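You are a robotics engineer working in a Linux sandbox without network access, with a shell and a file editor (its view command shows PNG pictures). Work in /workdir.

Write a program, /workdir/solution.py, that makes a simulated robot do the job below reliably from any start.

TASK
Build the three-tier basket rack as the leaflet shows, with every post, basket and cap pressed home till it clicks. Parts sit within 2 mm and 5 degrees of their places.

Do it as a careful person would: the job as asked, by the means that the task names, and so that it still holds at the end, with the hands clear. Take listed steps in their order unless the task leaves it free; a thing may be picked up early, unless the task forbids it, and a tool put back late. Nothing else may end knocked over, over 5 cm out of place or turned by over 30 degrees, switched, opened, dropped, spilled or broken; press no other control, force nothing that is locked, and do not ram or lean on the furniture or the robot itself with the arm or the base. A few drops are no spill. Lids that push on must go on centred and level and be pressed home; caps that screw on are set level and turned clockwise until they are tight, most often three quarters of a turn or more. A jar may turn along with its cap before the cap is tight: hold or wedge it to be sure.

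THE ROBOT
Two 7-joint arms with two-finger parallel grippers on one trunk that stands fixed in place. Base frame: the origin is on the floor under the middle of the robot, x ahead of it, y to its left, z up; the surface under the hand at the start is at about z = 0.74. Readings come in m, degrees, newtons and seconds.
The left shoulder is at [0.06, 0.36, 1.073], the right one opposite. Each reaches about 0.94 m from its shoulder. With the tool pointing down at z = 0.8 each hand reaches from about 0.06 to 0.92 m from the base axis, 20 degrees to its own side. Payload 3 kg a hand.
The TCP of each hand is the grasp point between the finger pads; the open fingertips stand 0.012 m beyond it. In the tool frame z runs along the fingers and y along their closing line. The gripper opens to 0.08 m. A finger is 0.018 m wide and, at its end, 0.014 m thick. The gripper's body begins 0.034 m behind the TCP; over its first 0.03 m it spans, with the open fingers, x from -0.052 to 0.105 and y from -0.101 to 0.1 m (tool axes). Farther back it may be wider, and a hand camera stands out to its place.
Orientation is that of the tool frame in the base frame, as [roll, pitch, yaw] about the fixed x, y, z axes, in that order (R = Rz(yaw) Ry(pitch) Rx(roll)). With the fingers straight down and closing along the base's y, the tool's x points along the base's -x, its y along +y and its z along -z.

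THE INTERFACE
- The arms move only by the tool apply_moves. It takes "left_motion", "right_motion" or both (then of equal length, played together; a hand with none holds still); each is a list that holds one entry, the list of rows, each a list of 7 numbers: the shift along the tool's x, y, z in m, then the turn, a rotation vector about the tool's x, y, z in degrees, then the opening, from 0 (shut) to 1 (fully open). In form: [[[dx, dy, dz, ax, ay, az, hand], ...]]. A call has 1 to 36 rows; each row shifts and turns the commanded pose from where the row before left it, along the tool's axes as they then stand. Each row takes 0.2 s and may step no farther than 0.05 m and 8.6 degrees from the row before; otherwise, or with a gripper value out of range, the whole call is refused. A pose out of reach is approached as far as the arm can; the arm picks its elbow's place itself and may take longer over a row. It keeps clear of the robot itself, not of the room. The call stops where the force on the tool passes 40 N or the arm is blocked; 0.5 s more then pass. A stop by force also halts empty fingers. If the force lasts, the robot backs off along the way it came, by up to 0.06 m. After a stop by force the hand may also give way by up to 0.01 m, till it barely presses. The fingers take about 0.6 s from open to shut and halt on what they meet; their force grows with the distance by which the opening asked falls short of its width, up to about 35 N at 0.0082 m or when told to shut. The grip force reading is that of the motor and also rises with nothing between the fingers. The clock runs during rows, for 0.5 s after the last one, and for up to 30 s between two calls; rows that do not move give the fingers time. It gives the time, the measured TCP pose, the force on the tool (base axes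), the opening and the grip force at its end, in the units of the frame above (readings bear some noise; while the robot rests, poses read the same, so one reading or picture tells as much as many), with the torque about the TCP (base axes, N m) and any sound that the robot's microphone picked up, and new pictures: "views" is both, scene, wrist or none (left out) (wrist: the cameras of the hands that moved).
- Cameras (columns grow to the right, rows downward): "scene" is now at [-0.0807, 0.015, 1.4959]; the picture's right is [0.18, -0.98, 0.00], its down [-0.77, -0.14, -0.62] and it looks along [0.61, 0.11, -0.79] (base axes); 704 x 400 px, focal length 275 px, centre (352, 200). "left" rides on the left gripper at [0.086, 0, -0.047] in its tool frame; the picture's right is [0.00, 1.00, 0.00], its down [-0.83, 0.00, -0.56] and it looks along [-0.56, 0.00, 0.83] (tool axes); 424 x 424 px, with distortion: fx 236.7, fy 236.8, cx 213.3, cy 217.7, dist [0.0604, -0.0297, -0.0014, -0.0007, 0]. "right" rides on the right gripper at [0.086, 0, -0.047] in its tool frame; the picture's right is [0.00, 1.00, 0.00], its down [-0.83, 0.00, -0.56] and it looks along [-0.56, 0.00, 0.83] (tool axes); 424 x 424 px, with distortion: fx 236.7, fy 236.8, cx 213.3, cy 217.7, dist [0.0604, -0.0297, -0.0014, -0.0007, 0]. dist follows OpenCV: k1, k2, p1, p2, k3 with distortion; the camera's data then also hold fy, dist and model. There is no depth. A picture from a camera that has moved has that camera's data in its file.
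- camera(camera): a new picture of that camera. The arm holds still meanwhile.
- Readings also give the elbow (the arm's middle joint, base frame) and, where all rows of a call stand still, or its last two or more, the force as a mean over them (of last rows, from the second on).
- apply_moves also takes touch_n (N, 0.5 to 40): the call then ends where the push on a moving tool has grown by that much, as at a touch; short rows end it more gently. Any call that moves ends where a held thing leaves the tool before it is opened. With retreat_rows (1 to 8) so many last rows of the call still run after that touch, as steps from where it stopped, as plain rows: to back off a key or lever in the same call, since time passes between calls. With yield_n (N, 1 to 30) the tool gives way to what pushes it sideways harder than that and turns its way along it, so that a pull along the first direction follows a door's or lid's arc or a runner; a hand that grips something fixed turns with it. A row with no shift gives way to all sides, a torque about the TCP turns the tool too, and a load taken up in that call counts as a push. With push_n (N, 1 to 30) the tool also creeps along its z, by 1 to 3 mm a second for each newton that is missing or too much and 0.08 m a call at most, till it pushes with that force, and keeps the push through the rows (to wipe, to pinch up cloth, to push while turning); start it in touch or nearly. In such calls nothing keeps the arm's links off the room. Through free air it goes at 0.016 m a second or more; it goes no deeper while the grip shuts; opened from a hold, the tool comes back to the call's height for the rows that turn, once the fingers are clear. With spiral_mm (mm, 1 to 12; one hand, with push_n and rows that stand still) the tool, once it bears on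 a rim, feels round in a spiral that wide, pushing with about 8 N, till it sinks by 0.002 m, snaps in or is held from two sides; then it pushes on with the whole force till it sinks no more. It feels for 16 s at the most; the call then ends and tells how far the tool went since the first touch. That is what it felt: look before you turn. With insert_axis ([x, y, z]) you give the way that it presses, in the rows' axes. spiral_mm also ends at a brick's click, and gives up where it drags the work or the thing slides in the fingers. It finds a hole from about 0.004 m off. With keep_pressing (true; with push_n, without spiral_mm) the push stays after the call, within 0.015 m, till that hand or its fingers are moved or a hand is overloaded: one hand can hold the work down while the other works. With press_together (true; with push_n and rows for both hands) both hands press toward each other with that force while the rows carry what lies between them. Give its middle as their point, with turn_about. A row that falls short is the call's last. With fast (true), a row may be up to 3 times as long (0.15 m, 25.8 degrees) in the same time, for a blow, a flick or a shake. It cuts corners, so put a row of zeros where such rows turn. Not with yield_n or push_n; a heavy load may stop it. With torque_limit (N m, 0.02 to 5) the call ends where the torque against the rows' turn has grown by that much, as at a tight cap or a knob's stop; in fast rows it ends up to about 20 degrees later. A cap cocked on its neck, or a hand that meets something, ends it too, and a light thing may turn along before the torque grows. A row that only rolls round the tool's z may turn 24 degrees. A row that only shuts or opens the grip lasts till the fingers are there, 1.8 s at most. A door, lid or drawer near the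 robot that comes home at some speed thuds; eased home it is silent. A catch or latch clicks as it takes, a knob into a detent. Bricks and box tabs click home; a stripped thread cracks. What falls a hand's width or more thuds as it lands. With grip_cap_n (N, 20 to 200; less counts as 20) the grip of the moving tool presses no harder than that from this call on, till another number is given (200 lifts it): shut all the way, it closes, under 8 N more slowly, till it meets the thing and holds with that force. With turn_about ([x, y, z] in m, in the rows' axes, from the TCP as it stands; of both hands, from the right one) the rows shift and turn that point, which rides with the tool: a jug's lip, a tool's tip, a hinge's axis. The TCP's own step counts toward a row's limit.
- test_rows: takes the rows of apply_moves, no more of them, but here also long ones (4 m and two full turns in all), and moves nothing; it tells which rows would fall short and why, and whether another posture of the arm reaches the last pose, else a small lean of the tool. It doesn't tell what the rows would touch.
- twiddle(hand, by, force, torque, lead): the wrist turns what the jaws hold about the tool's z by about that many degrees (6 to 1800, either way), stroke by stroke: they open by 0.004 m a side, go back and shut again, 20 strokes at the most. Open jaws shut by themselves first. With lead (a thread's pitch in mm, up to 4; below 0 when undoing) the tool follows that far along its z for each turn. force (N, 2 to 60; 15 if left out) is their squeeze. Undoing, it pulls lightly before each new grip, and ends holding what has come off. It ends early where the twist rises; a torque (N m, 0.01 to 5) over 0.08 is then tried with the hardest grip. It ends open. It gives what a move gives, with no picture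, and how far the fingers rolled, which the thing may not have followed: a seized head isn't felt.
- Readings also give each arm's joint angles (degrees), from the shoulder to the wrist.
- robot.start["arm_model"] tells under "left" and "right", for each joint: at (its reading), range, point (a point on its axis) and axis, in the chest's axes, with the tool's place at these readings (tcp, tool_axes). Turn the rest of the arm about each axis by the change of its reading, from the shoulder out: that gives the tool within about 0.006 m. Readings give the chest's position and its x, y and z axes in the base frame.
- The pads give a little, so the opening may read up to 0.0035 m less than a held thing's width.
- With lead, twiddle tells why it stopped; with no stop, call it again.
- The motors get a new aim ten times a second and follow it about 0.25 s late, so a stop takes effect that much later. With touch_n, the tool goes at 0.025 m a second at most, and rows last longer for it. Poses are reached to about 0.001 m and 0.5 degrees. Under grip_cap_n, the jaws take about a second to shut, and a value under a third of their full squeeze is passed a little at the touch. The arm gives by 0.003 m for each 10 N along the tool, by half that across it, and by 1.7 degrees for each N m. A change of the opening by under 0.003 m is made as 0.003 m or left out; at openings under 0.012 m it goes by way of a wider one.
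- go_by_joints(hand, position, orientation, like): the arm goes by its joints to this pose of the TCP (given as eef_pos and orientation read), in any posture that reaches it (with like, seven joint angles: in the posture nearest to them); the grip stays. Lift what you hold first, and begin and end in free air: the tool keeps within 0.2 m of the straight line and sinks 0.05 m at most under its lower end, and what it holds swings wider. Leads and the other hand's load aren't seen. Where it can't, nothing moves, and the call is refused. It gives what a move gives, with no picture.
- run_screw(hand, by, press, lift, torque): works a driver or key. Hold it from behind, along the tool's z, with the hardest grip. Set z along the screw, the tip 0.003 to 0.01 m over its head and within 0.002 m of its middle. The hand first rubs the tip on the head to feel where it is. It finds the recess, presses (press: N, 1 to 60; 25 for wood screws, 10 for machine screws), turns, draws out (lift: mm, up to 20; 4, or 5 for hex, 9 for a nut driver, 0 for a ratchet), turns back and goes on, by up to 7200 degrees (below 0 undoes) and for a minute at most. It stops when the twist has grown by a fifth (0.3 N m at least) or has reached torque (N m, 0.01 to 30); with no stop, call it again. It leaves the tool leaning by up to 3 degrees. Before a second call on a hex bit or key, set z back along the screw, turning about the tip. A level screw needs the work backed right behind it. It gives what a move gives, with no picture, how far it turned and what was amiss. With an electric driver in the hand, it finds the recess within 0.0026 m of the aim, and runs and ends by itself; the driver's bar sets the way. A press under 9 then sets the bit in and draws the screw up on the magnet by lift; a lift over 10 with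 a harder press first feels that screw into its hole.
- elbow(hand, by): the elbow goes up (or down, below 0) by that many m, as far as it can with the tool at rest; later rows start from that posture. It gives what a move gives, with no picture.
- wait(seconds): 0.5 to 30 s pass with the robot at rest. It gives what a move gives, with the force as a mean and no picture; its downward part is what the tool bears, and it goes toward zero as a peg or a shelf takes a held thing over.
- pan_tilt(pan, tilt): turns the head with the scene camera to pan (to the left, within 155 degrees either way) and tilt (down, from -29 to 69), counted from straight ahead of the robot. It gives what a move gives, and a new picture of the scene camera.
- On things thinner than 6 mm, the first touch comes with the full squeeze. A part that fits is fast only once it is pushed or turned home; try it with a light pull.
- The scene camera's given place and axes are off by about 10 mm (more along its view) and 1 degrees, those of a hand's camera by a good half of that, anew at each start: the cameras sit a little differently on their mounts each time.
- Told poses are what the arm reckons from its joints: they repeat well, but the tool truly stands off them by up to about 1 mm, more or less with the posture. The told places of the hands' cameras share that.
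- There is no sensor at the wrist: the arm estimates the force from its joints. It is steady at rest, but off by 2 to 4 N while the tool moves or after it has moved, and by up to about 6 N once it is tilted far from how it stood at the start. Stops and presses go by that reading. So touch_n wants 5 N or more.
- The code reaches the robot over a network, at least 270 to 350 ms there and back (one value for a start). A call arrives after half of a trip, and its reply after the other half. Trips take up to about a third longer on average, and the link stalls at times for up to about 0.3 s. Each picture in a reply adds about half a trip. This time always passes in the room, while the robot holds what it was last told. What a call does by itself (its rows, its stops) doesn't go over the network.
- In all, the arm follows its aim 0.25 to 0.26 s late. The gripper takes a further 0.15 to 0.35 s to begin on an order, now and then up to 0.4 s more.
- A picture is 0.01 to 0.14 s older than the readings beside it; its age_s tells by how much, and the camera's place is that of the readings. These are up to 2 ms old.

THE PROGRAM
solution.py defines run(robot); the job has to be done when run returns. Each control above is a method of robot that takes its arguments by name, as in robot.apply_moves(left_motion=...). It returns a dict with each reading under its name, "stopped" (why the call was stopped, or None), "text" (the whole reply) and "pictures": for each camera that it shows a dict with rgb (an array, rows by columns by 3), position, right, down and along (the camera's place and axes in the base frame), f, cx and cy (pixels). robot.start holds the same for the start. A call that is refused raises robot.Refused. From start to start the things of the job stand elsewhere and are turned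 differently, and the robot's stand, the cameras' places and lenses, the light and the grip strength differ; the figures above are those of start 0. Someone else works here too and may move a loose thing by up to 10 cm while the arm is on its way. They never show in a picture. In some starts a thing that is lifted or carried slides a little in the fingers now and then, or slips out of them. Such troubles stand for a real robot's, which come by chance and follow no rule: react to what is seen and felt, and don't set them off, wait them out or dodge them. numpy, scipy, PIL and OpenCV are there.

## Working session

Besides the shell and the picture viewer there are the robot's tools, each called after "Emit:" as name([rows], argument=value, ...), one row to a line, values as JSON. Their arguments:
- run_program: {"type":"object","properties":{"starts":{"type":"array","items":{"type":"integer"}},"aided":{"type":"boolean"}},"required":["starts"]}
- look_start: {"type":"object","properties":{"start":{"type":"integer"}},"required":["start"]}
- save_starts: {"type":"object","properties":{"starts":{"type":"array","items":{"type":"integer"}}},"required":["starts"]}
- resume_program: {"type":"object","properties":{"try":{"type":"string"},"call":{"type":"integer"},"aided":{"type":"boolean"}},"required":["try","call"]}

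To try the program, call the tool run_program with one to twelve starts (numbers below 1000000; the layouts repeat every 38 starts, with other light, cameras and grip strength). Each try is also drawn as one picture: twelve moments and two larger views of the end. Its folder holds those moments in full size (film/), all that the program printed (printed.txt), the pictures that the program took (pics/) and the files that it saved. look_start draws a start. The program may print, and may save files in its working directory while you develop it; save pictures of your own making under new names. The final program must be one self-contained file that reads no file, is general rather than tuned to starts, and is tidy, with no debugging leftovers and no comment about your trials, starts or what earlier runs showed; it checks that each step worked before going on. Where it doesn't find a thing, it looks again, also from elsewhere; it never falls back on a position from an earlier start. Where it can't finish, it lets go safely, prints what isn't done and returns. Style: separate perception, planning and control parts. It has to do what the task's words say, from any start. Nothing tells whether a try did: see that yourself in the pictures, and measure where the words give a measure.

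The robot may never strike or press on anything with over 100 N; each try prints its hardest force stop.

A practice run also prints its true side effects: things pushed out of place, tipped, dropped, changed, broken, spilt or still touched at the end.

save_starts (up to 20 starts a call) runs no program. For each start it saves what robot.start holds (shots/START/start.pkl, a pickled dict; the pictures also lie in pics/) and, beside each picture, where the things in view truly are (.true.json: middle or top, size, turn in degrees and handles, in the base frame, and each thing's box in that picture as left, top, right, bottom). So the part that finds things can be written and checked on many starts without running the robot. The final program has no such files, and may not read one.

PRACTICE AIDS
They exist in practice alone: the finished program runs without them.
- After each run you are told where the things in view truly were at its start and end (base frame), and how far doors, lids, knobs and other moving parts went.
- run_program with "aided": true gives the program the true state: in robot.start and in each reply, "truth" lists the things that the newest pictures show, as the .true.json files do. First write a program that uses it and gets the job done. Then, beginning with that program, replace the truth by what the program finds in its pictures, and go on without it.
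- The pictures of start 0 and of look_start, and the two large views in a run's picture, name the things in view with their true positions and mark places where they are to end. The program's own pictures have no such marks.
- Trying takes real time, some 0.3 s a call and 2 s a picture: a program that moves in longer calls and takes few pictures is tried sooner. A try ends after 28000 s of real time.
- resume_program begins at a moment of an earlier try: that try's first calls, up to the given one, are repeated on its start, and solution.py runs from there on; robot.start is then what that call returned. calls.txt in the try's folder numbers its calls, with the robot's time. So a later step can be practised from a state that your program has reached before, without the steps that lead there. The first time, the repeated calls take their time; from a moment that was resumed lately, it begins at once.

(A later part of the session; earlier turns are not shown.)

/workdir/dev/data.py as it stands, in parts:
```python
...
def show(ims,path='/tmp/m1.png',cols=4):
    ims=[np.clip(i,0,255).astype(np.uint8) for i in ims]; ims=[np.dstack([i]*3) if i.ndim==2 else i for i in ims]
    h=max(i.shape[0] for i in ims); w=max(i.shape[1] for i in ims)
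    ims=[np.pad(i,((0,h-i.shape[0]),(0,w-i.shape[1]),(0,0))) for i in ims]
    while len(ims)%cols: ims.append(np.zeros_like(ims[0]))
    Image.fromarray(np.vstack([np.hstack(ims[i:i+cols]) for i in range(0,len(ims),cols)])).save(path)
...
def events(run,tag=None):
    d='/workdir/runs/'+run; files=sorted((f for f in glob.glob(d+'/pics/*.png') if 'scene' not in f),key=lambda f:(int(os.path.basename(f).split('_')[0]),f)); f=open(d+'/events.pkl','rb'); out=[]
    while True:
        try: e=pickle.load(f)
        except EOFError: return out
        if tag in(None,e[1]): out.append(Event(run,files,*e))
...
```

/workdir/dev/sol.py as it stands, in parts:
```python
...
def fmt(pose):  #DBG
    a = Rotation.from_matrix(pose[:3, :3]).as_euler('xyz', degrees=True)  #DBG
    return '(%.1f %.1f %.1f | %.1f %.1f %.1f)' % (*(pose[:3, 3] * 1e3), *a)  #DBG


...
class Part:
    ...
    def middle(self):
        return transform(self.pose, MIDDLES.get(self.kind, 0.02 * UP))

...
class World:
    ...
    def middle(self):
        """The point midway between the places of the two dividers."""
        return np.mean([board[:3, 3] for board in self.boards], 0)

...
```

View /tmp/m1.png

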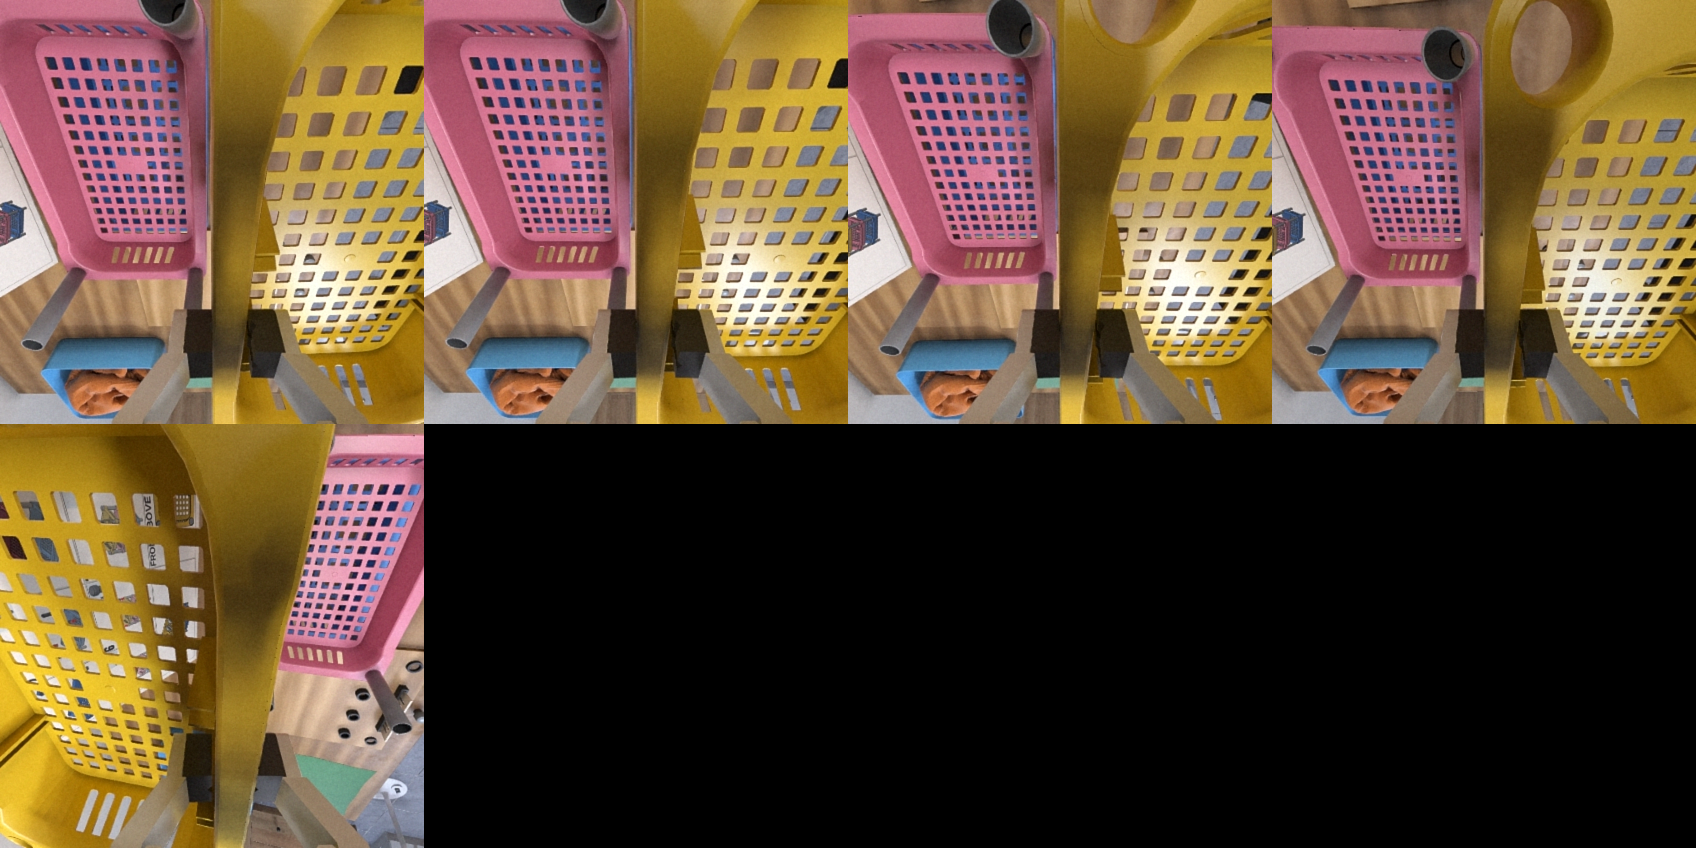

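```bash
cd /workdir/dev; cat > /tmp/a.py <<'EOF'
from data import *
ims=[]
for run,kind,n in (('047_start310','divider',-3),('047_start316','divider',-3),('047_start327','divider',-3),('047_start331','divider',-1),('047_start305','cap',-1),('047_start308','post',-1)):
    es=[e for e in events(run,'spot') if e.result is not None and e.result.kind==kind and (kind!='cap' or e.result.middle[2]>.9)]
    e=es[n] if len(es)>=-n else es[-1]; print(run,round(e.clock),fmt(e.result.pose))
    ims+=[np.array(Image.open(v.file).convert('RGB')) for v in e.views]
show(ims)
EOF
./py -W ignore /tmp/a.py; grep -v "TEXT\|elbow\|refined\|posts\|slide\|spots\|fits\|follow" /workdir/runs/047_start305/log.txt | tac | awk '/INJECT/{p++} p<1' | tac | cut -c1-170 | head -42
```

```text
047_start310 1705 (486.8 212.6 752.2 | 75.1 -0.1 91.2)
047_start316 2325 (453.8 309.2 752.9 | 72.9 -0.2 91.0)
047_start327 1954 (637.6 -78.9 741.6 | 76.5 0.1 -0.2)
047_start331 1820 (667.8 -47.6 929.8 | 91.7 0.0 114.5)
  858    STOP injected drop (713.6 102.1 1008.4 | 179.9 -1.1 160.5) 0.0
  858 TROUBLE the cap slipped out of the fingers
  883    off 0 2.3 0.3 (420.0 461.5 1120.2 | -180.0 0.0 -180.0) [-8.0, -33.6, -6.5, 143.3, -4.0, 70.1, -11.9]
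  897 survey {'post': 0, 'cap': 0, 'divider': 2, 'blue': 0, 'pink': 0, 'yellow': 0} table 0.7402 edge 0.348
  913    spot [0.618 0.396 0.749] ('cap', '(613.5 391.7 749.2 | -0.3 -0.5 0.0)')
  930    spot [ 0.471 -0.123  0.74 ] ('cap', '(470.5 -125.2 741.1 | -0.2 -0.5 0.0)')
  942    spot [ 0.819 -0.114  0.74 ] None
  950    spot [ 0.819 -0.114  0.74 ] ('cap', '(829.9 -119.1 740.1 | 0.0 -0.1 -0.0)')
  950 stock {'post': 0, 'cap': 3, 'divider': 2, 'blue': 0, 'pink': 0, 'yellow': 0}
  950 pick cap (613.5 391.7 749.2 | -0.3 -0.5 0.0)
  950    grasp left fit -0.06 [0. 0. 0.] 0.23
  961    locate cap (613.5 391.7 749.2 | -0.3 -0.5 0.0) -> (613.4 391.7 749.2 | -0.1 -0.7 0.0)
  968    grip cap 0.0203 [1.5, -0.3, -0.7]
  969 fit cap left
  975    held 0.93 (0.1 0.0 23.4 | 180.0 0.7 180.0) -> (-0.9 0.1 23.4 | -180.0 0.8 -180.0)
  975    rack (653.0 -3.3 926.1 | 0.0 0.0 90.7)
  978    off 0 9.0 0.7 (713.3 102.0 1008.3 | -180.0 -0.8 160.7) [12.8, 30.9, 11.0, 83.3, -6.1, 66.5, 5.7]
  978 TROUBLE the left arm fell short of its goal
  980    off 0 8.1 0.5 (714.4 102.9 1097.1 | 180.0 -0.1 160.9) [13.2, 29.3, 11.2, 75.1, -5.6, 76.8, 5.2]
  980 fit cap left
  981    held 0.97 (-0.9 0.1 23.4 | -180.0 0.8 -180.0) -> (-0.9 0.0 23.4 | 180.0 0.7 180.0)
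  981    rack (653.0 -3.4 926.0 | 0.0 0.0 90.7)
  984    off 0 8.9 0.7 (713.3 102.0 1008.2 | 180.0 -0.7 160.7) [13.1, 31.0, 10.9, 83.2, -6.0, 66.5, 5.7]
  984 TROUBLE the left arm fell short of its goal
  986    off 0 9.2 0.9 (714.6 101.6 1097.0 | 180.0 0.0 160.9) [13.4, 29.5, 11.1, 74.8, -5.4, 77.0, 5.2]
  986    held 1.0 (-0.9 0.0 23.4 | 180.0 0.7 180.0) -> (-0.4 0.2 23.4 | -180.0 0.6 -180.0)
  986 put aside left (660.0 315.0 749.2 | 0.0 0.0 -60.0) [-60.   1.  -0.]
  997    down at (-0.9 0.7 0.4 | -0.0 -0.2 0.3)
 1023    off 0 2.3 0.1 (420.0 461.5 1120.2 | -180.0 0.0 -180.0) [-24.6, -33.6, 7.7, 143.2, 4.5, 70.3, -19.8]
 1037 survey {'post': 0, 'cap': 0, 'divider': 2, 'blue': 0, 'pink': 0, 'yellow': 0} table 0.7402 edge 0.348
 1049    spot [ 0.471 -0.126  0.74 ] ('cap', '(470.6 -125.3 741.1 | -0.5 -0.6 0.0)')
 1062    spot [0.663 0.318 0.749] ('cap', '(660.3 314.2 749.3 | -0.4 -0.3 0.0)')
 1069    off 7 2.1 0.3 (625.8 -243.7 1071.3 | -179.9 0.0 157.3) [-8.1, 5.8, 20.2, 111.7, -2.1, 62.8, 35.9]
 1076    spot [ 0.819 -0.114  0.74 ] ('cap', '(829.2 -119.9 740.3 | 0.1 -0.1 -0.0)')
 1076 stock {'post': 0, 'cap': 3, 'divider': 2, 'blue': 0, 'pink': 0, 'yellow': 0}
 1076 pick cap (660.3 314.2 749.3 | -0.4 -0.3 0.0)
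 1076    grasp left fit -0.06 [0. 0. 0.] 0.183
 1087    locate cap (660.3 314.2 749.3 | -0.4 -0.3 0.0) -> (660.3 314.2 749.3 | -0.1 -0.6 0.0)
 1094    grip cap 0.0203 [0.4, -0.4, 0.4]
 1095 fit cap left
 1101    held 0.98 (-0.2 0.0 23.0 | 180.0 0.6 180.0) -> (-0.4 0.2 23.0 | 180.0 0.5 180.0)
 1101    rack (653.0 -3.2 926.0 | 0.0 0.0 90.7)Traceback (most recent call last):
  File "/tmp/a.py", line 5, in <module>
    e=es[n] if len(es)>=-n else es[-1]; print(run,round(e.clock),fmt(e.result.pose))
                                ~~^^^^
IndexError: list index out of range
```

View /tmp/m1.png

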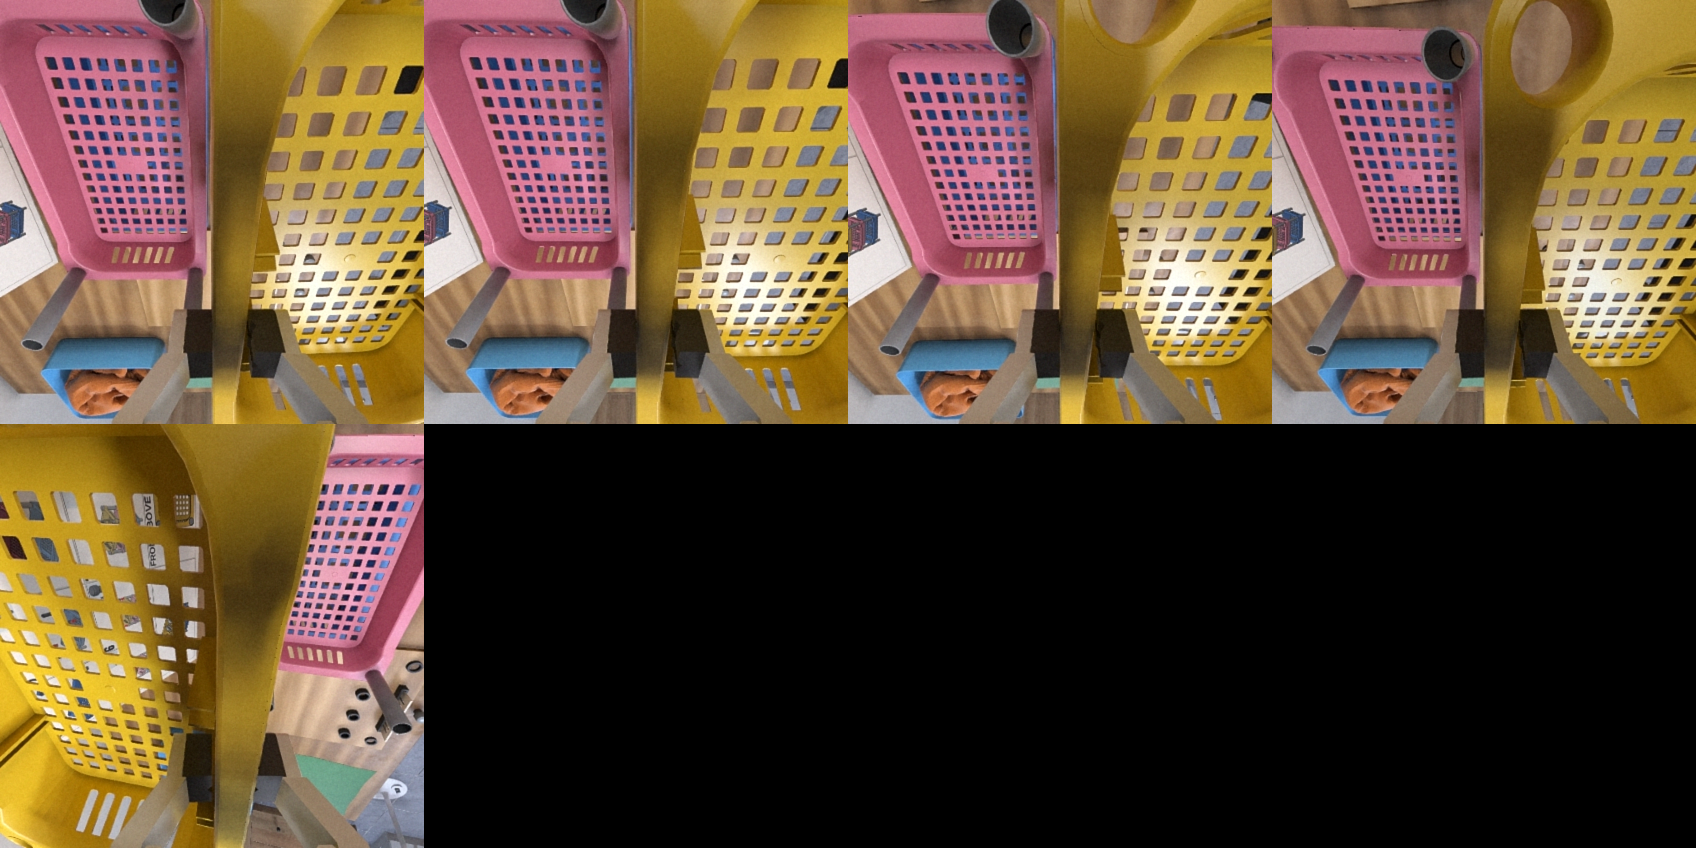

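```bash
cd /workdir/dev; wc -l src/*.py; grep -n "does not hang" -n src/*.py; grep -n "def \|^class " src/40_job.py
```

```text
   167 src/00_head.py
    33 src/04_shapes.py
   222 src/05_world.py
   163 src/10_view.py
   200 src/11_basket.py
   298 src/12_parts.py
   298 src/13_survey.py
    77 src/20_reach.py
   111 src/21_room.py
   699 src/22_plans.py
   199 src/30_arm.py
   603 src/40_job.py
  3070 total
src/40_job.py:418:                raise Trouble(f'the {name_of(arm.load.kind)} does not hang upright in the fingers')
src/40_job.py:482:                raise Missing(f'the {name_of(arm.load.kind)} does not hang in the fingers as it was taken')
11:class Builder:
14:    def __init__(self, robot):
23:    def build(self):
39:    def next_step(self):
57:    def travel(self, arm, goal, pivot=(0, 0, 0)):
64:    def trying(self, tool):
72:    def go(self, arm, goal, pivot=(0, 0, 0)):
75:    def park(self, arm):
81:    def get_clear(self):
91:    def view_from(self, arm, pose, opening=0.06):
100:    def take_stock(self):
114:    def identify_spots(self):
128:    def find_again(self, point):
133:    def inspect(self, spot):
141:    def survey(self):
163:    def calibrate(self, arm, guess):
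186:    def locate(self, part, view):
198:    def locate_rack(self, view, as_seen=False):
216:    def locate_load(self, arm, view):
227:    def fetch(self, kind):
251:    def shift_basket(self, plan):
263:    def drag(self, part, plan):
280:    def pick_up(self, part, planner):
310:    def reach_for(self, arm, part, grasp, seen_twice):
329:    def hand_over(self, giver):
355:    def put_aside(self, arm):
375:    def set_down(self, arm, tool):
389:    def fit(self, arm):
401:    def lay_base(self, arm):
409:    def hover_over(self, arm, place, height):
423:    def plug_in(self, arm):
443:    def feel_for_socket(self, arm, home, misses):
448:        def tip_from_home(tool):
463:    def stack_basket(self, arm):
474:    def hover_with_basket(self, arm):
492:    def feel_for_posts(self, arm, home):
505:    def press_basket(self):
523:    def slot_divider(self, arm):
544:    def between_ribs(self, arm, slot):
554:    def seat_divider(self, arm, slot):
579:    def finish(self):
594:def run(robot):
```

```bash
cd /workdir/dev; cat src/40_job.py
```

```text
# ======================================================================================
# Control: the job
# ======================================================================================

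TOUCH = 6                       # newtons
RIM_DOUBT = 0.0018              # a tip this near to the height of a socket's rim rests on it
MOST_STEPS, MOST_TROUBLES = 160, 12             # the latter without a part being fitted
MOST_TROUBLES = 8  #DBG


class Builder:
    """Does the leaflet's steps in turn, and picks up from where things are after a trouble."""

    def __init__(self, robot):
        self.world = World()
        self.arms = {name: Arm(robot, name) for name in SIDES}
        self.first_views = [View(robot.start['pictures'][name], arm) for name, arm in self.arms.items()
                            if name in robot.start['pictures']]
        self.calibrated = set()
        self.surveys = 0
        self.surveyed = False

    def build(self):
        troubles = collections.Counter()
        for _ in range(MOST_STEPS):
            left_to_do = len(self.world.left_to_do())
            if not left_to_do or troubles[left_to_do] >= MOST_TROUBLES:
                break
            try:
                self.next_step()
            except Trouble as trouble:
                print(f'Trying again: {trouble}.')
                log('TROUBLE', trouble)  #DBG
                troubles[left_to_do] += 1
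                if isinstance(trouble, Missing) or troubles[left_to_do] % 2 == 0:
                    self.surveyed = False
                self.get_clear()

    def next_step(self):
        dump('state', [], world=plain(self.world), surveyed=self.surveyed, arms={n: (a.mount, plain(a.load), a.held_gap, a.aim, a.opening) for n, a in self.arms.items()})  #DBG
        arm = next((arm for arm in self.arms.values() if arm.load), None)
        if arm and self.surveyed and ready_to_fit(self.world, arm.load):
            self.fit(arm)
        elif arm and self.surveyed and arm.load.kind == 'divider' == self.world.next_kind():
            self.hand_over(arm)
        elif arm:
            self.put_aside(arm)
        elif not self.surveyed:
            self.take_stock()
        elif self.world.unpressed:
            self.press_basket()
        else:
            self.fetch(self.world.next_kind())

    # ---- Getting about ------------------------------------------------------------------

    def travel(self, arm, goal, pivot=(0, 0, 0)):
        for other in self.arms.values():
            if other is not arm:
                self.park(other)
        self.go(arm, goal, pivot)

    @contextlib.contextmanager
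    def trying(self, tool):
        """Notes a tool pose as one that has failed, if there is a trouble on the way to it."""
        try:
            yield
        except Trouble:
            self.world.failed.append(tool)
            raise

    def go(self, arm, goal, pivot=(0, 0, 0)):
        arm.move(*plan_route(self.world, arm.name, arm.aim, goal, arm.opening, arm.load, pivot), pivot=pivot)

    def park(self, arm):
        place = parking_pose(self.world, arm.name)
        if difference(arm.aim, place)[0] > 0.02:
            self.go(arm, place)
        arm.untwist()

    def get_clear(self):
        """Raises the hands off whatever they were at."""
        for arm in self.arms.values():
            with contextlib.suppress(Trouble):
                height = min(0.08, self.world.table + 0.36 - arm.aim[2, 3])
                if height > 0.01:
                    arm.move(within_reach(arm.name, shifted(arm.aim, height * UP)), step=0.02)
                if arm.twist() > 100:
                    self.park(arm)

    def view_from(self, arm, pose, opening=0.06):
        if not arm.load:
            arm.opening = opening
        with self.trying(pose):
            self.travel(arm, nearest_free_pose(self.world, arm.name, pose, arm.opening, arm.load))
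        return arm.look()

    # ---- Looking ------------------------------------------------------------------------

    def take_stock(self):
        """Finds the parts that are still to be fitted, looking closer as long as one is missing."""
        world = self.world
        self.survey()
        self.identify_spots()
        for place in hiding_places(world):
            views = self.inspect(place) if world.missing() else None
            if views:
                world.spots = find_spots(views, world)
                dump('nook', views, world=plain(world))  #DBG
                self.identify_spots()
        log('stock', {k: len(world.parts(k)) for k in POINTS})  #DBG
        self.surveyed = True

    def identify_spots(self):
        """Looks closely at each spot while parts are missing, and at puzzling ones again from other sides."""
        world = self.world
        for spot in 2 * world.spots:
            views = self.inspect(spot) if world.missing() and not world.known_at(spot + 0.01 * UP) else None
            part = views and sight_spot(world, views, spot)
            if views: dump('spot', views, world=plain(world), spot=spot, result=plain(part)); log('   spot', spot.round(3), part and (part.kind, fmt(part.pose)))  #DBG
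            if part:
                world.loose.append(part)
                world.spots = [other for other in world.spots if other is not spot]
            elif views:
                world.failed += [view.tool for view in views]
        world.spots = []

    def find_again(self, point):
        """Sees how a part has come to rest that was left at this point."""
        self.world.spots = [self.world.on_ground(point)]
        self.identify_spots()

    def inspect(self, spot):
        """Two views of a spot from close by, or None if the hands cannot get near."""
        plan = plan_inspection(self.world, spot)
        views = plan and [self.view_from(self.arms[plan[0]], pose) for pose in plan[1]]
        if views:
            refine_baskets(self.world, views, spot)
        return views

    def survey(self):
        """Looks over the whole table from above; at first, also calibrates the cameras."""
        world, views, self.first_views = self.world, self.first_views, []
        self.surveys += 1
        if not world.boards:
            views += [self.view_from(arm, opening_view(world, arm.name, self.surveys), FULL_GAP)
                      for arm in self.arms.values()]
        area = work_area(world, views)
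        if area is None:
            raise Missing('the baskets were not found')
        for arm in self.arms.values():
            views += [self.view_from(arm, pose, FULL_GAP) for pose in survey_views(world, arm.name, area, self.surveys)]
            if arm.name not in self.calibrated:
                self.calibrate(arm, rough_basket(views, 'blue', world.table))
        for view in views:
            view.update()
        read_table(views, world)
        log('survey', {k: len(world.parts(k)) for k in POINTS}, 'table', round(world.table, 4), 'edge', world.front_edge)  #DBG
        dump('survey', views, world=plain(world))  #DBG
        if not world.boards:
            raise Missing('the boards with the parts were not found')

    def calibrate(self, arm, guess):
        """Finds how the hand camera really sits, from views of the blue basket's floor."""
        if guess is None:
            raise Missing('the blue basket was not found')
        sightings = []
        for pose in calibration_views(arm.name, guess):
            arm.opening = FULL_GAP
            arm.move(pose) if sightings else self.travel(arm, pose)
            sighting = search_basket(arm.look(), 'blue', guess)
            if sighting:
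                sightings.append(sighting)
                guess = level_frame((*sighting.pose[:2, 3], guess[2, 3]), yaw_of(sighting.pose))
        if len(sightings) < 4:
            raise Missing('the blue basket was not seen well enough')
        mount, pose, miss = solve_mount(sightings, self.world.table + FOOT_HEIGHT, 0.003 if self.calibrated else 0.01)
        log('calibrated', arm.name, len(sightings), round(miss, 2), mount.round(4), fmt(pose))  #DBG
        if miss > 1.5:
            raise Missing('the blue basket moved while it was looked at')
        share = 0.5 if self.calibrated else 1.0
        self.world.table += share * (pose[2, 3] - FOOT_HEIGHT - self.world.table)
        arm.mount = mount
        self.calibrated.add(arm.name)

    def locate(self, part, view):
        """Renews a loose part's pose from a view close to it. One that is found there time and again is believed."""
        pose = sight_loose(part, view)
        dump('locate', [view], part=plain(part), result=pose)  #DBG
        log('   locate', part.kind, fmt(part.pose), '->', pose is not None and fmt(pose))  #DBG
        if pose is None and self.world.times_doubted(part) < 2:
            self.world.doubted.append(Part(part.kind, part.pose))
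            raise Missing(f'the {name_of(part.kind)} is not where it was')
        part.pose, part.inspected = part.pose if pose is None else pose, True
        if self.world.in_rack(part):
            self.world.put(part)

    def locate_rack(self, view, as_seen=False):
        """Renews the rack's pose. False if it has moved, or the hand had to go and look for it."""
        world, arm = self.world, view.arm
        before, pose = world.rack, sight_rack(world, view)
        dump('rack', [view], before=before, tiers=self.world.tiers, result=pose)  #DBG
        seen_at_once = pose is not None
        for overview in rack_overviews(world, arm.aim):
            if pose is None:
                log('   rack not seen')  #DBG
                view = self.view_from(arm, overview)
                pose = sight_rack(world, view.past(arm.load))
        if pose is None:
            raise Trouble('the rack was not seen')
        world.rack = pose if as_seen else at_known_height(view, pose, world.floor_height())
        log('   rack', fmt(pose))  #DBG
        distance, angle = difference(before, world.rack)
        return seen_at_once and distance < 0.015 and angle < 8

    def locate_load(self, arm, view):
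        """Renews the held part's pose in the hand. False if the picture does not show it."""
        pose = sight_load(view, arm.load)
        dump('load', [view], part=plain(arm.load), result=pose)  #DBG
        if pose is None: log('   load not seen')  #DBG
        if pose is not None:
            arm.load.pose = pose
        return pose is not None

    # ---- Picking up and putting down ----------------------------------------------------

    def fetch(self, kind):
        """Gets the next part into a hand, or first one that is in the way."""
        world = self.world
        if kind == 'blue':
            world.site = world.rack = plan_rack_place(world)
            log('site', fmt(world.rack))  #DBG
        self.shift_basket(plan_rack_return(world))
        part = choose_part(world, kind)
        if part is None:
            world.doubted.clear()
            raise Missing(f'no {name_of(kind)} was found')
        if part.kind == 'divider' and tilt_of(part.pose) > 50 and self.drag(part, plan_drag(world, part)):
            return
        for _ in range(2):
            if not self.shift_basket(plan_room(world, part)):
                break
        if part.kind in SPIGOTS and self.drag(part, plan_drag(world, part)):
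            return
        arm, purpose = self.pick_up(part, plan_grasp)
        if purpose == 'hand over':
            arm = self.hand_over(arm)
        if purpose == 'set down' or (purpose, part.kind) == ('hand over', 'cap'):
            self.put_aside(arm)

    def shift_basket(self, plan):
        """Moves a loose basket or the whole rack over the table, if that is the plan. True if so."""
        if plan:
            basket, shift = plan
            log('shift', basket.kind, shift)  #DBG
            arm, _ = self.pick_up(basket, lambda world, part: plan_shift(world, part, [shift]))
            arm.move(shifted(arm.aim, shift), step=0.02)
            arm.push_down(SHIFT_HEIGHT + 0.012, TOUCH, step=0.002)
            self.world.put(arm.release())
            arm.move(arm.aim @ frame((0, 0, -0.06)), step=0.02)
        return bool(plan)

    def drag(self, part, plan):
        """Slides a part along under the shut fingers, if that is the plan. True if so."""
        if plan:
            name, tool, shift = plan
            log('drag', part.kind, fmt(part.pose), name, shift)  #DBG
            arm = self.arms[name]
            self.world.failed.append(tool)
            self.locate(part, self.view_from(arm, shifted(tool, HOVER * UP), 0.0))
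            arm.move(shifted(tool, 0.012 * UP))
            arm.push_down(0.022, TOUCH, step=0.002)
            arm.wipe(shift, 8 if part.kind == 'divider' else TOUCH)
            log('   wiped', fmt(arm.pose), arm.force)  #DBG
            arm.rise(0.05)
            self.world.take(part)
            self.find_again(part.middle + shift)
        return bool(plan)

    def pick_up(self, part, planner):
        """Takes a part by the planner's grasp. Returns the arm, and what its hold is good for."""
        world = self.world
        log('pick', part.kind, fmt(part.pose))  #DBG
        if part.kind == 'divider' and not part.inspected:
            name, pose = facing_view(part)
            self.locate(part, self.view_from(self.arms[name], pose))
        for attempt in range(4):
            planned = planner(world, part)
            if planned is None:
                world.doubted.append(part)
                raise Missing(f'the {name_of(part.kind)} cannot be grasped')
            arm = self.arms[planned.arm]
            log('   grasp', planned.arm, planned.purpose, round(planned.cost, 2), tool_angles(planned.tool).round(), round(reach_margin(planned.arm, planned.tool), 3))  #DBG
            with self.trying(planned.tool):
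                self.locate(part, self.view_from(arm, planned.tool @ frame((0, 0, -HOVER)), planned.opening))
                grasp = follow_grasp(world, part, planned)
                if grasp and self.reach_for(arm, part, grasp, seen_twice=attempt > 0):
                    break
        else:
            raise Missing(f'the {name_of(part.kind)} does not stay in place')
        if not arm.grip(part, grasp.width):
            world.failed.append(grasp.tool)
            arm.set_opening(grasp.opening)
            raise Missing(f'the fingers missed the {name_of(part.kind)}')
        world.take(part)
        arm.load.pose = between_the_pads(arm.load)
        arm.move(*plan_lift(world, arm.name, arm.aim, arm.load), step=0.01)
        return arm, grasp.purpose

    def reach_for(self, arm, part, grasp, seen_twice):
        """Puts the open fingers round a part. False, with the hand drawn back, if that failed."""
        before = part.pose
        arm.move(grasp.tool @ frame((0, 0, -0.036)))
        arm.feel(grasp.tool @ frame(grasp.overshoot * UP), 8, step=0.004)
        if difference(arm.pose, grasp.tool)[0] > 0.0015: log('   touched at', fmt(inverse(grasp.tool) @ arm.pose))  #DBG
        arrived = difference(arm.pose, grasp.tool)[0] < 0.004 + grasp.overshoot
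        if not arrived:
            self.world.failed.append(grasp.tool)
        elif part.kind in COLOURS:
            try:
                self.locate(part, arm.look())
                arrived = is_near(before, part.pose, 0.006, 4)
            except Missing:
                arrived = seen_twice
        if not arrived:
            arm.move(grasp.tool @ frame((0, 0, -HOVER)))
        return arrived

    def hand_over(self, giver):
        """Turns a part round by passing it to the other hand."""
        taker = next(arm for arm in self.arms.values() if arm is not giver)
        kind = giver.load.kind
        log('hand over')  #DBG
        offer, take = plan_hand_over(self.world, giver.name, taker.name, giver.load)
        self.travel(giver, offer)
        self.locate_load(giver, giver.look())
        offer, take = plan_hand_over(self.world, giver.name, taker.name, giver.load)
        giver.move(offer)
        taker.opening = opening = WIDTHS[kind] + 0.023
        self.go(taker, within_reach(taker.name, take @ frame((0, 0, -0.12))))
        taker.move(take @ frame((0, 0, -0.035)))
        taker.feel(take, 8, step=0.004)
        held = taker.grip(Part(kind, giver.pose @ giver.load.pose), WIDTHS[kind])
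        if held:
            taker.load.pose, taker.taken_at = between_the_pads(taker.load), None
            giver.release()
        else:
            taker.set_opening(opening)
        for arm in (giver, taker) if held else (taker,):
            arm.move(within_reach(arm.name, arm.aim @ frame((0, 0, -0.12)), arm.aim))
        if not held:
            raise Trouble(f'the other hand missed the {name_of(kind)}')
        return taker

    def put_aside(self, arm):
        """Stands a held post or cap on a clear spot. Other parts go back where they were, if this hand took them."""
        tool = None
        if arm.load.kind in SPIGOTS or arm.taken_at is None:
            self.locate_load(arm, arm.look())
            tool = plan_setting_down(self.world, arm.name, arm.load)
        if tool is None and arm.taken_at is None:
            raise Trouble(f'there is no room to put the {name_of(arm.load.kind)} down')
        if tool is None:
            tool = arm.taken_at
            self.world.failed.append(tool)
        log('put aside', arm.name, fmt(tool @ arm.load.pose), tool_angles(tool).round())  #DBG
        with self.trying(tool):
            part = self.set_down(arm, tool)
        may_topple = part.kind == 'cap' and tilt_of(part.pose) > 4
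        if may_topple or (part.kind == 'divider' and tool is not arm.taken_at):
            self.find_again(part.middle)
        else:
            self.world.put(part)

    def set_down(self, arm, tool):
        """Lowers the load till it stands, allowing for a slide in the fingers, and lets go."""
        self.travel(arm, shifted(tool, 0.022 * UP))
        arm.push_down(0.028, TOUCH, step=0.002)
        log('   down at', fmt(inverse(tool) @ arm.pose))  #DBG
        if arm.pose[2, 3] > tool[2, 3] + 0.016 and tool is not arm.taken_at:
            raise Missing(f'something lies where the {name_of(arm.load.kind)} was to stand')
        part = arm.release()
        part.pose = shifted(part.pose, (tool[2, 3] - arm.pose[2, 3]) * UP)
        arm.move(arm.aim @ frame((0, 0, -0.04)), step=0.02)
        return part

    # ---- Fitting ------------------------------------------------------------------------

    def fit(self, arm):
        kind = arm.load.kind
        log('fit', kind, arm.name)  #DBG
        if kind == 'blue':
            self.lay_base(arm)
        elif kind in COLOURS:
            self.stack_basket(arm)
        elif kind == 'divider':
            self.slot_divider(arm)
        else:
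            self.plug_in(arm)

    def lay_base(self, arm):
        world = self.world
        self.locate_load(arm, arm.look())
        basket = self.set_down(arm, basket_placing(arm.name, arm.load.pose, world.rack)[0])
        world.add_tier(basket)
        arm.rise(0.04)
        self.locate_rack(arm.look())

    def hover_over(self, arm, place, height):
        """Brings the held part over its place, and measures both in one picture."""
        for _ in range(3):
            cost, home = plan_fitting(self.world, arm.name, arm.load.kind, arm.load.pose, place)
            if not np.isfinite(cost):
                break
            view = self.view_from(arm, shifted(home, height * UP))
            self.locate_load(arm, view)
            if not ready_to_fit(self.world, arm.load):
                raise Trouble(f'the {name_of(arm.load.kind)} does not hang upright in the fingers')
            if self.locate_rack(view.past(arm.load)):
                return refit(self.world, arm.load, place, home)
        raise Trouble(f'the place of the {name_of(arm.load.kind)} is out of reach')

    def plug_in(self, arm):
        """Puts the held post or cap into a socket and presses it home."""
        world, kind = self.world, arm.load.kind
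        cost, socket = best_place(world, arm.name, kind, arm.load.pose)
        if not np.isfinite(cost):
            return self.put_aside(arm)
        misses = []
        for _ in range(4):
            home = self.hover_over(arm, socket, 0.04 if kind == 'post' else 0.085)
            over_rim = self.feel_for_socket(arm, home, misses)
            if -0.013 < over_rim < -RIM_DOUBT and arm.press_till_click(0.02, (20, 30)):
                arm.release()
                world.filled.append(socket)
                return arm.rise(0.04)
            if over_rim > -0.005:
                arm.load.pose = shifted(arm.load.pose, over_rim * UP)       # it hangs deeper than was thought
            arm.rise(0.02)
        self.put_aside(arm)
        raise Trouble(f'the {kind} does not go into its socket')

    def feel_for_socket(self, arm, home, misses):
        """Tries spot after spot while the tip meets the rim. Gives its last height over the rim.

        The tool poses at which it met the rim are added to `misses`.
        """
        def tip_from_home(tool):
            return ((tool - home) @ arm.load.pose)[:3, 3]

        rim = ON_THE_RIM[arm.load.kind]
        for start in (0.006, *[0.003] * 6):
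            offset = likeliest_offset([tip_from_home(tool)[:2] for tool in misses])
            arm.approach(shifted(home, offset + (rim + start) * UP))
            arm.feel(at_height(arm.aim, home[2, 3] - 0.004), TOUCH, step=0.002)
            log('   poke', fmt(inverse(home @ arm.load.pose) @ arm.pose @ arm.load.pose), arm.force)  #DBG
            over_rim = tip_from_home(arm.pose)[2] - rim
            if abs(over_rim) > RIM_DOUBT:
                break
            misses.append(arm.pose)
        return over_rim

    def stack_basket(self, arm):
        """Sets the held basket onto the four posts."""
        for _ in range(4):
            home = self.hover_with_basket(arm)
            if self.feel_for_posts(arm, home):
                self.world.add_tier(arm.release())
                self.world.unpressed = True
                return arm.move(arm.aim @ frame((0, 0, -0.05)), step=0.02)
            arm.move(at_height(arm.aim, home[2, 3] + PEEK_HEIGHT))
        raise Trouble(f'the {name_of(arm.load.kind)} does not go onto the posts')

    def hover_with_basket(self, arm):
        """Measures the held basket and the one below in one picture; gives the tool's pose at home."""
        world = self.world
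        for _ in range(3):
            home, _ = basket_placing(arm.name, arm.load.pose, world.next_tier())
            view = self.view_from(arm, peeking_pose(home, arm.load))
            log('   peek', round(transform(arm.aim, arm.load.middle)[0] - world.front_edge, 3), round(reach_margin(arm.name, peeking_pose(home, arm.load)), 3), round(clearance(arm.name, arm.aim, .02, world.scenery, arm.load), 3), (transform(arm.aim, arm.load.middle) - world.rack[:3, 3]).round(3))  #DBG
            if not self.locate_load(arm, view):
                raise Missing(f'the {name_of(arm.load.kind)} does not hang in the fingers as it was taken')
            log('   held', fmt(arm.load.pose))  #DBG
            if self.locate_rack(view.past(arm.load), as_seen=True):
                home, _ = basket_placing(arm.name, arm.load.pose, world.next_tier())
                if reach_margin(arm.name, shifted(home, PEEK_HEIGHT * UP)) < -0.008:
                    raise Missing('the rack has moved out of reach')
                arm.move(shifted(home, PEEK_HEIGHT * UP))
                return home
        raise Trouble('the rack does not stay in place')

    def feel_for_posts(self, arm, home):
        """Lowers the held basket, and rubs it round if it sits on the posts. True once they are in."""
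        arm.approach(shifted(home, 0.0145 * UP))
        for radius, turn in ((0, 0), (0.0018, 0), (0.0028, 0), (0.0018, 1.2), (0.003, 2)):
            if radius:
                arm.wiggle(radius, turn, (-0.001, -0.001))
            arm.feel(at_height(arm.aim, home[2, 3] - 0.004), TOUCH, step=0.002)
            log('   poke', fmt(inverse(home @ arm.load.pose) @ arm.pose @ arm.load.pose), arm.force)  #DBG
            if arm.pose[2, 3] < home[2, 3] + 0.0065:
                return True
        arm.wiggle(0.0015, 1, (0.002, 0.02))
        return False

    def press_basket(self):
        """Presses the top basket home in the middle of its floor, with shut fingers."""
        world = self.world
        nearest_first = sorted(SIDES, key=lambda name: abs(self.arms[name].aim[1, 3]))
        for _ in range(3):
            name, tool = plan_pressing(world, nearest_first)
            if self.locate_rack(self.view_from(self.arms[name], shifted(tool, 0.11 * UP), 0.0)):
                break
        arm, tool = self.arms[name], plan_pressing(world, [name])[1]
        self.travel(arm, shifted(tool, 0.11 * UP))
        arm.move(shifted(tool, 0.016 * UP))
        clicked = arm.press_till_click(0.045, (24, 32))
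        arm.rise(0.1, step=0.04)
        world.unpressed = False
        if not clicked:
            world.give_up_tier()
            raise Trouble(f'the {name_of(COLOURS[world.tiers])} did not click')

    def slot_divider(self, arm):
        """Slides the held divider down its slots, trying it a little to either end if it sticks."""
        world = self.world
        cost, slot = best_place(world, arm.name, 'divider', arm.load.pose)
        if not np.isfinite(cost):
            return self.put_aside(arm)
        for along in (0, 0.002, -0.002, 0, 0.004, -0.004):
            home = self.hover_over(arm, slot, 0.075) @ frame((along, 0, 0))
            arm.approach(shifted(home, 0.046 * UP))
            if not arm.feel(at_height(arm.aim, home[2, 3] + 0.031), TOUCH, step=0.002):
                arm.rock_down(home[2, 3] + 0.009, TOUCH)
                arm.feel(at_height(arm.aim, home[2, 3] - 0.004), TOUCH)
            log('   poke', fmt(inverse(home @ arm.load.pose) @ arm.pose @ arm.load.pose), arm.force)  #DBG
            if arm.pose[2, 3] < home[2, 3] + 0.014 and self.between_ribs(arm, slot) and self.seat_divider(arm, slot):
                world.slotted.append(slot)
                return arm.rise(0.06)
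            arm.rise(0.006, step=0.002)
            arm.wait(5)                                 # a divider that is wedged works itself loose
            arm.move(at_height(arm.aim, home[2, 3] + 0.06), step=0.004)
        raise Trouble('the divider does not go into its slots')

    def between_ribs(self, arm, slot):
        """Whether a picture shows both ends of the held divider in their slots."""
        view = arm.look()
        self.locate_load(arm, view)
        rack = sight_rack(self.world, view.past(arm.load), CLOSE_FAITH)
        if rack is not None:
            self.world.rack = at_known_height(view, rack, self.world.floor_height())
        log('   in slot', fmt(inverse(self.world.seat('divider', slot)) @ arm.pose @ arm.load.pose))  #DBG
        return off_slot(self.world, slot, arm.pose @ arm.load.pose) < 0.0022

    def seat_divider(self, arm, slot):
        """Lets go of the divider and presses on its tab. Takes it again if the tab stands too high."""
        seat = self.world.seat('divider', slot)
        tool = at_height(arm.aim, seat[2, 3] + DIVIDER_GRIP)
        divider = arm.release()
        arm.move(shifted(tool, 0.042 * UP), step=0.02)
        arm.set_opening(0.0)
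        arm.move(arm.aim @ frame((0, 0.006, 0)))
        arm.push_down(0.026, 10)
        excess = arm.pose[2, 3] - FINGERTIP - DIVIDER_HEIGHT - seat[2, 3]
        log('   tab', round(excess * 1e3, 1))  #DBG
        if abs(excess) < 0.002:
            return True
        if excess < 0:
            arm.rise(0.06)
            raise Missing('the divider is not in its slots')
        arm.rise(0.01)
        arm.set_opening(0.022)
        arm.move(at_height(tool, arm.aim[2, 3]))
        arm.feel(shifted(tool, excess * UP), 8, step=0.004)
        if not arm.grip(Part('divider', at_height(divider.pose, seat[2, 3] + excess)), WIDTHS['divider']):
            arm.set_opening(0.022)
            raise Missing('the fingers missed the divider')
        return False

    def finish(self):
        """Lets go of anything that is still held, and takes the hands away."""
        for arm in self.arms.values():
            with contextlib.suppress(Trouble):
                if arm.load:
                    self.put_aside(arm)
            with contextlib.suppress(Trouble):
                if arm.load:
                    arm.push_down(arm.aim[2, 3] - self.world.table - FINGERTIP, TOUCH, step=0.005)
                    arm.release()
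                    arm.rise(0.1)
            with contextlib.suppress(Trouble):
                self.park(arm)


def run(robot):
    builder = Builder(robot)
    global BUILDER; BUILDER = builder  #DBG
    try:
        builder.build()
    except robot.Refused as refusal:
        print(f'The robot refused a call: {refusal}')
    builder.finish()
    left_to_do = builder.world.left_to_do()
    print('Not done: ' + ', '.join(left_to_do) + '.' if left_to_do else 'The rack is built.')
```

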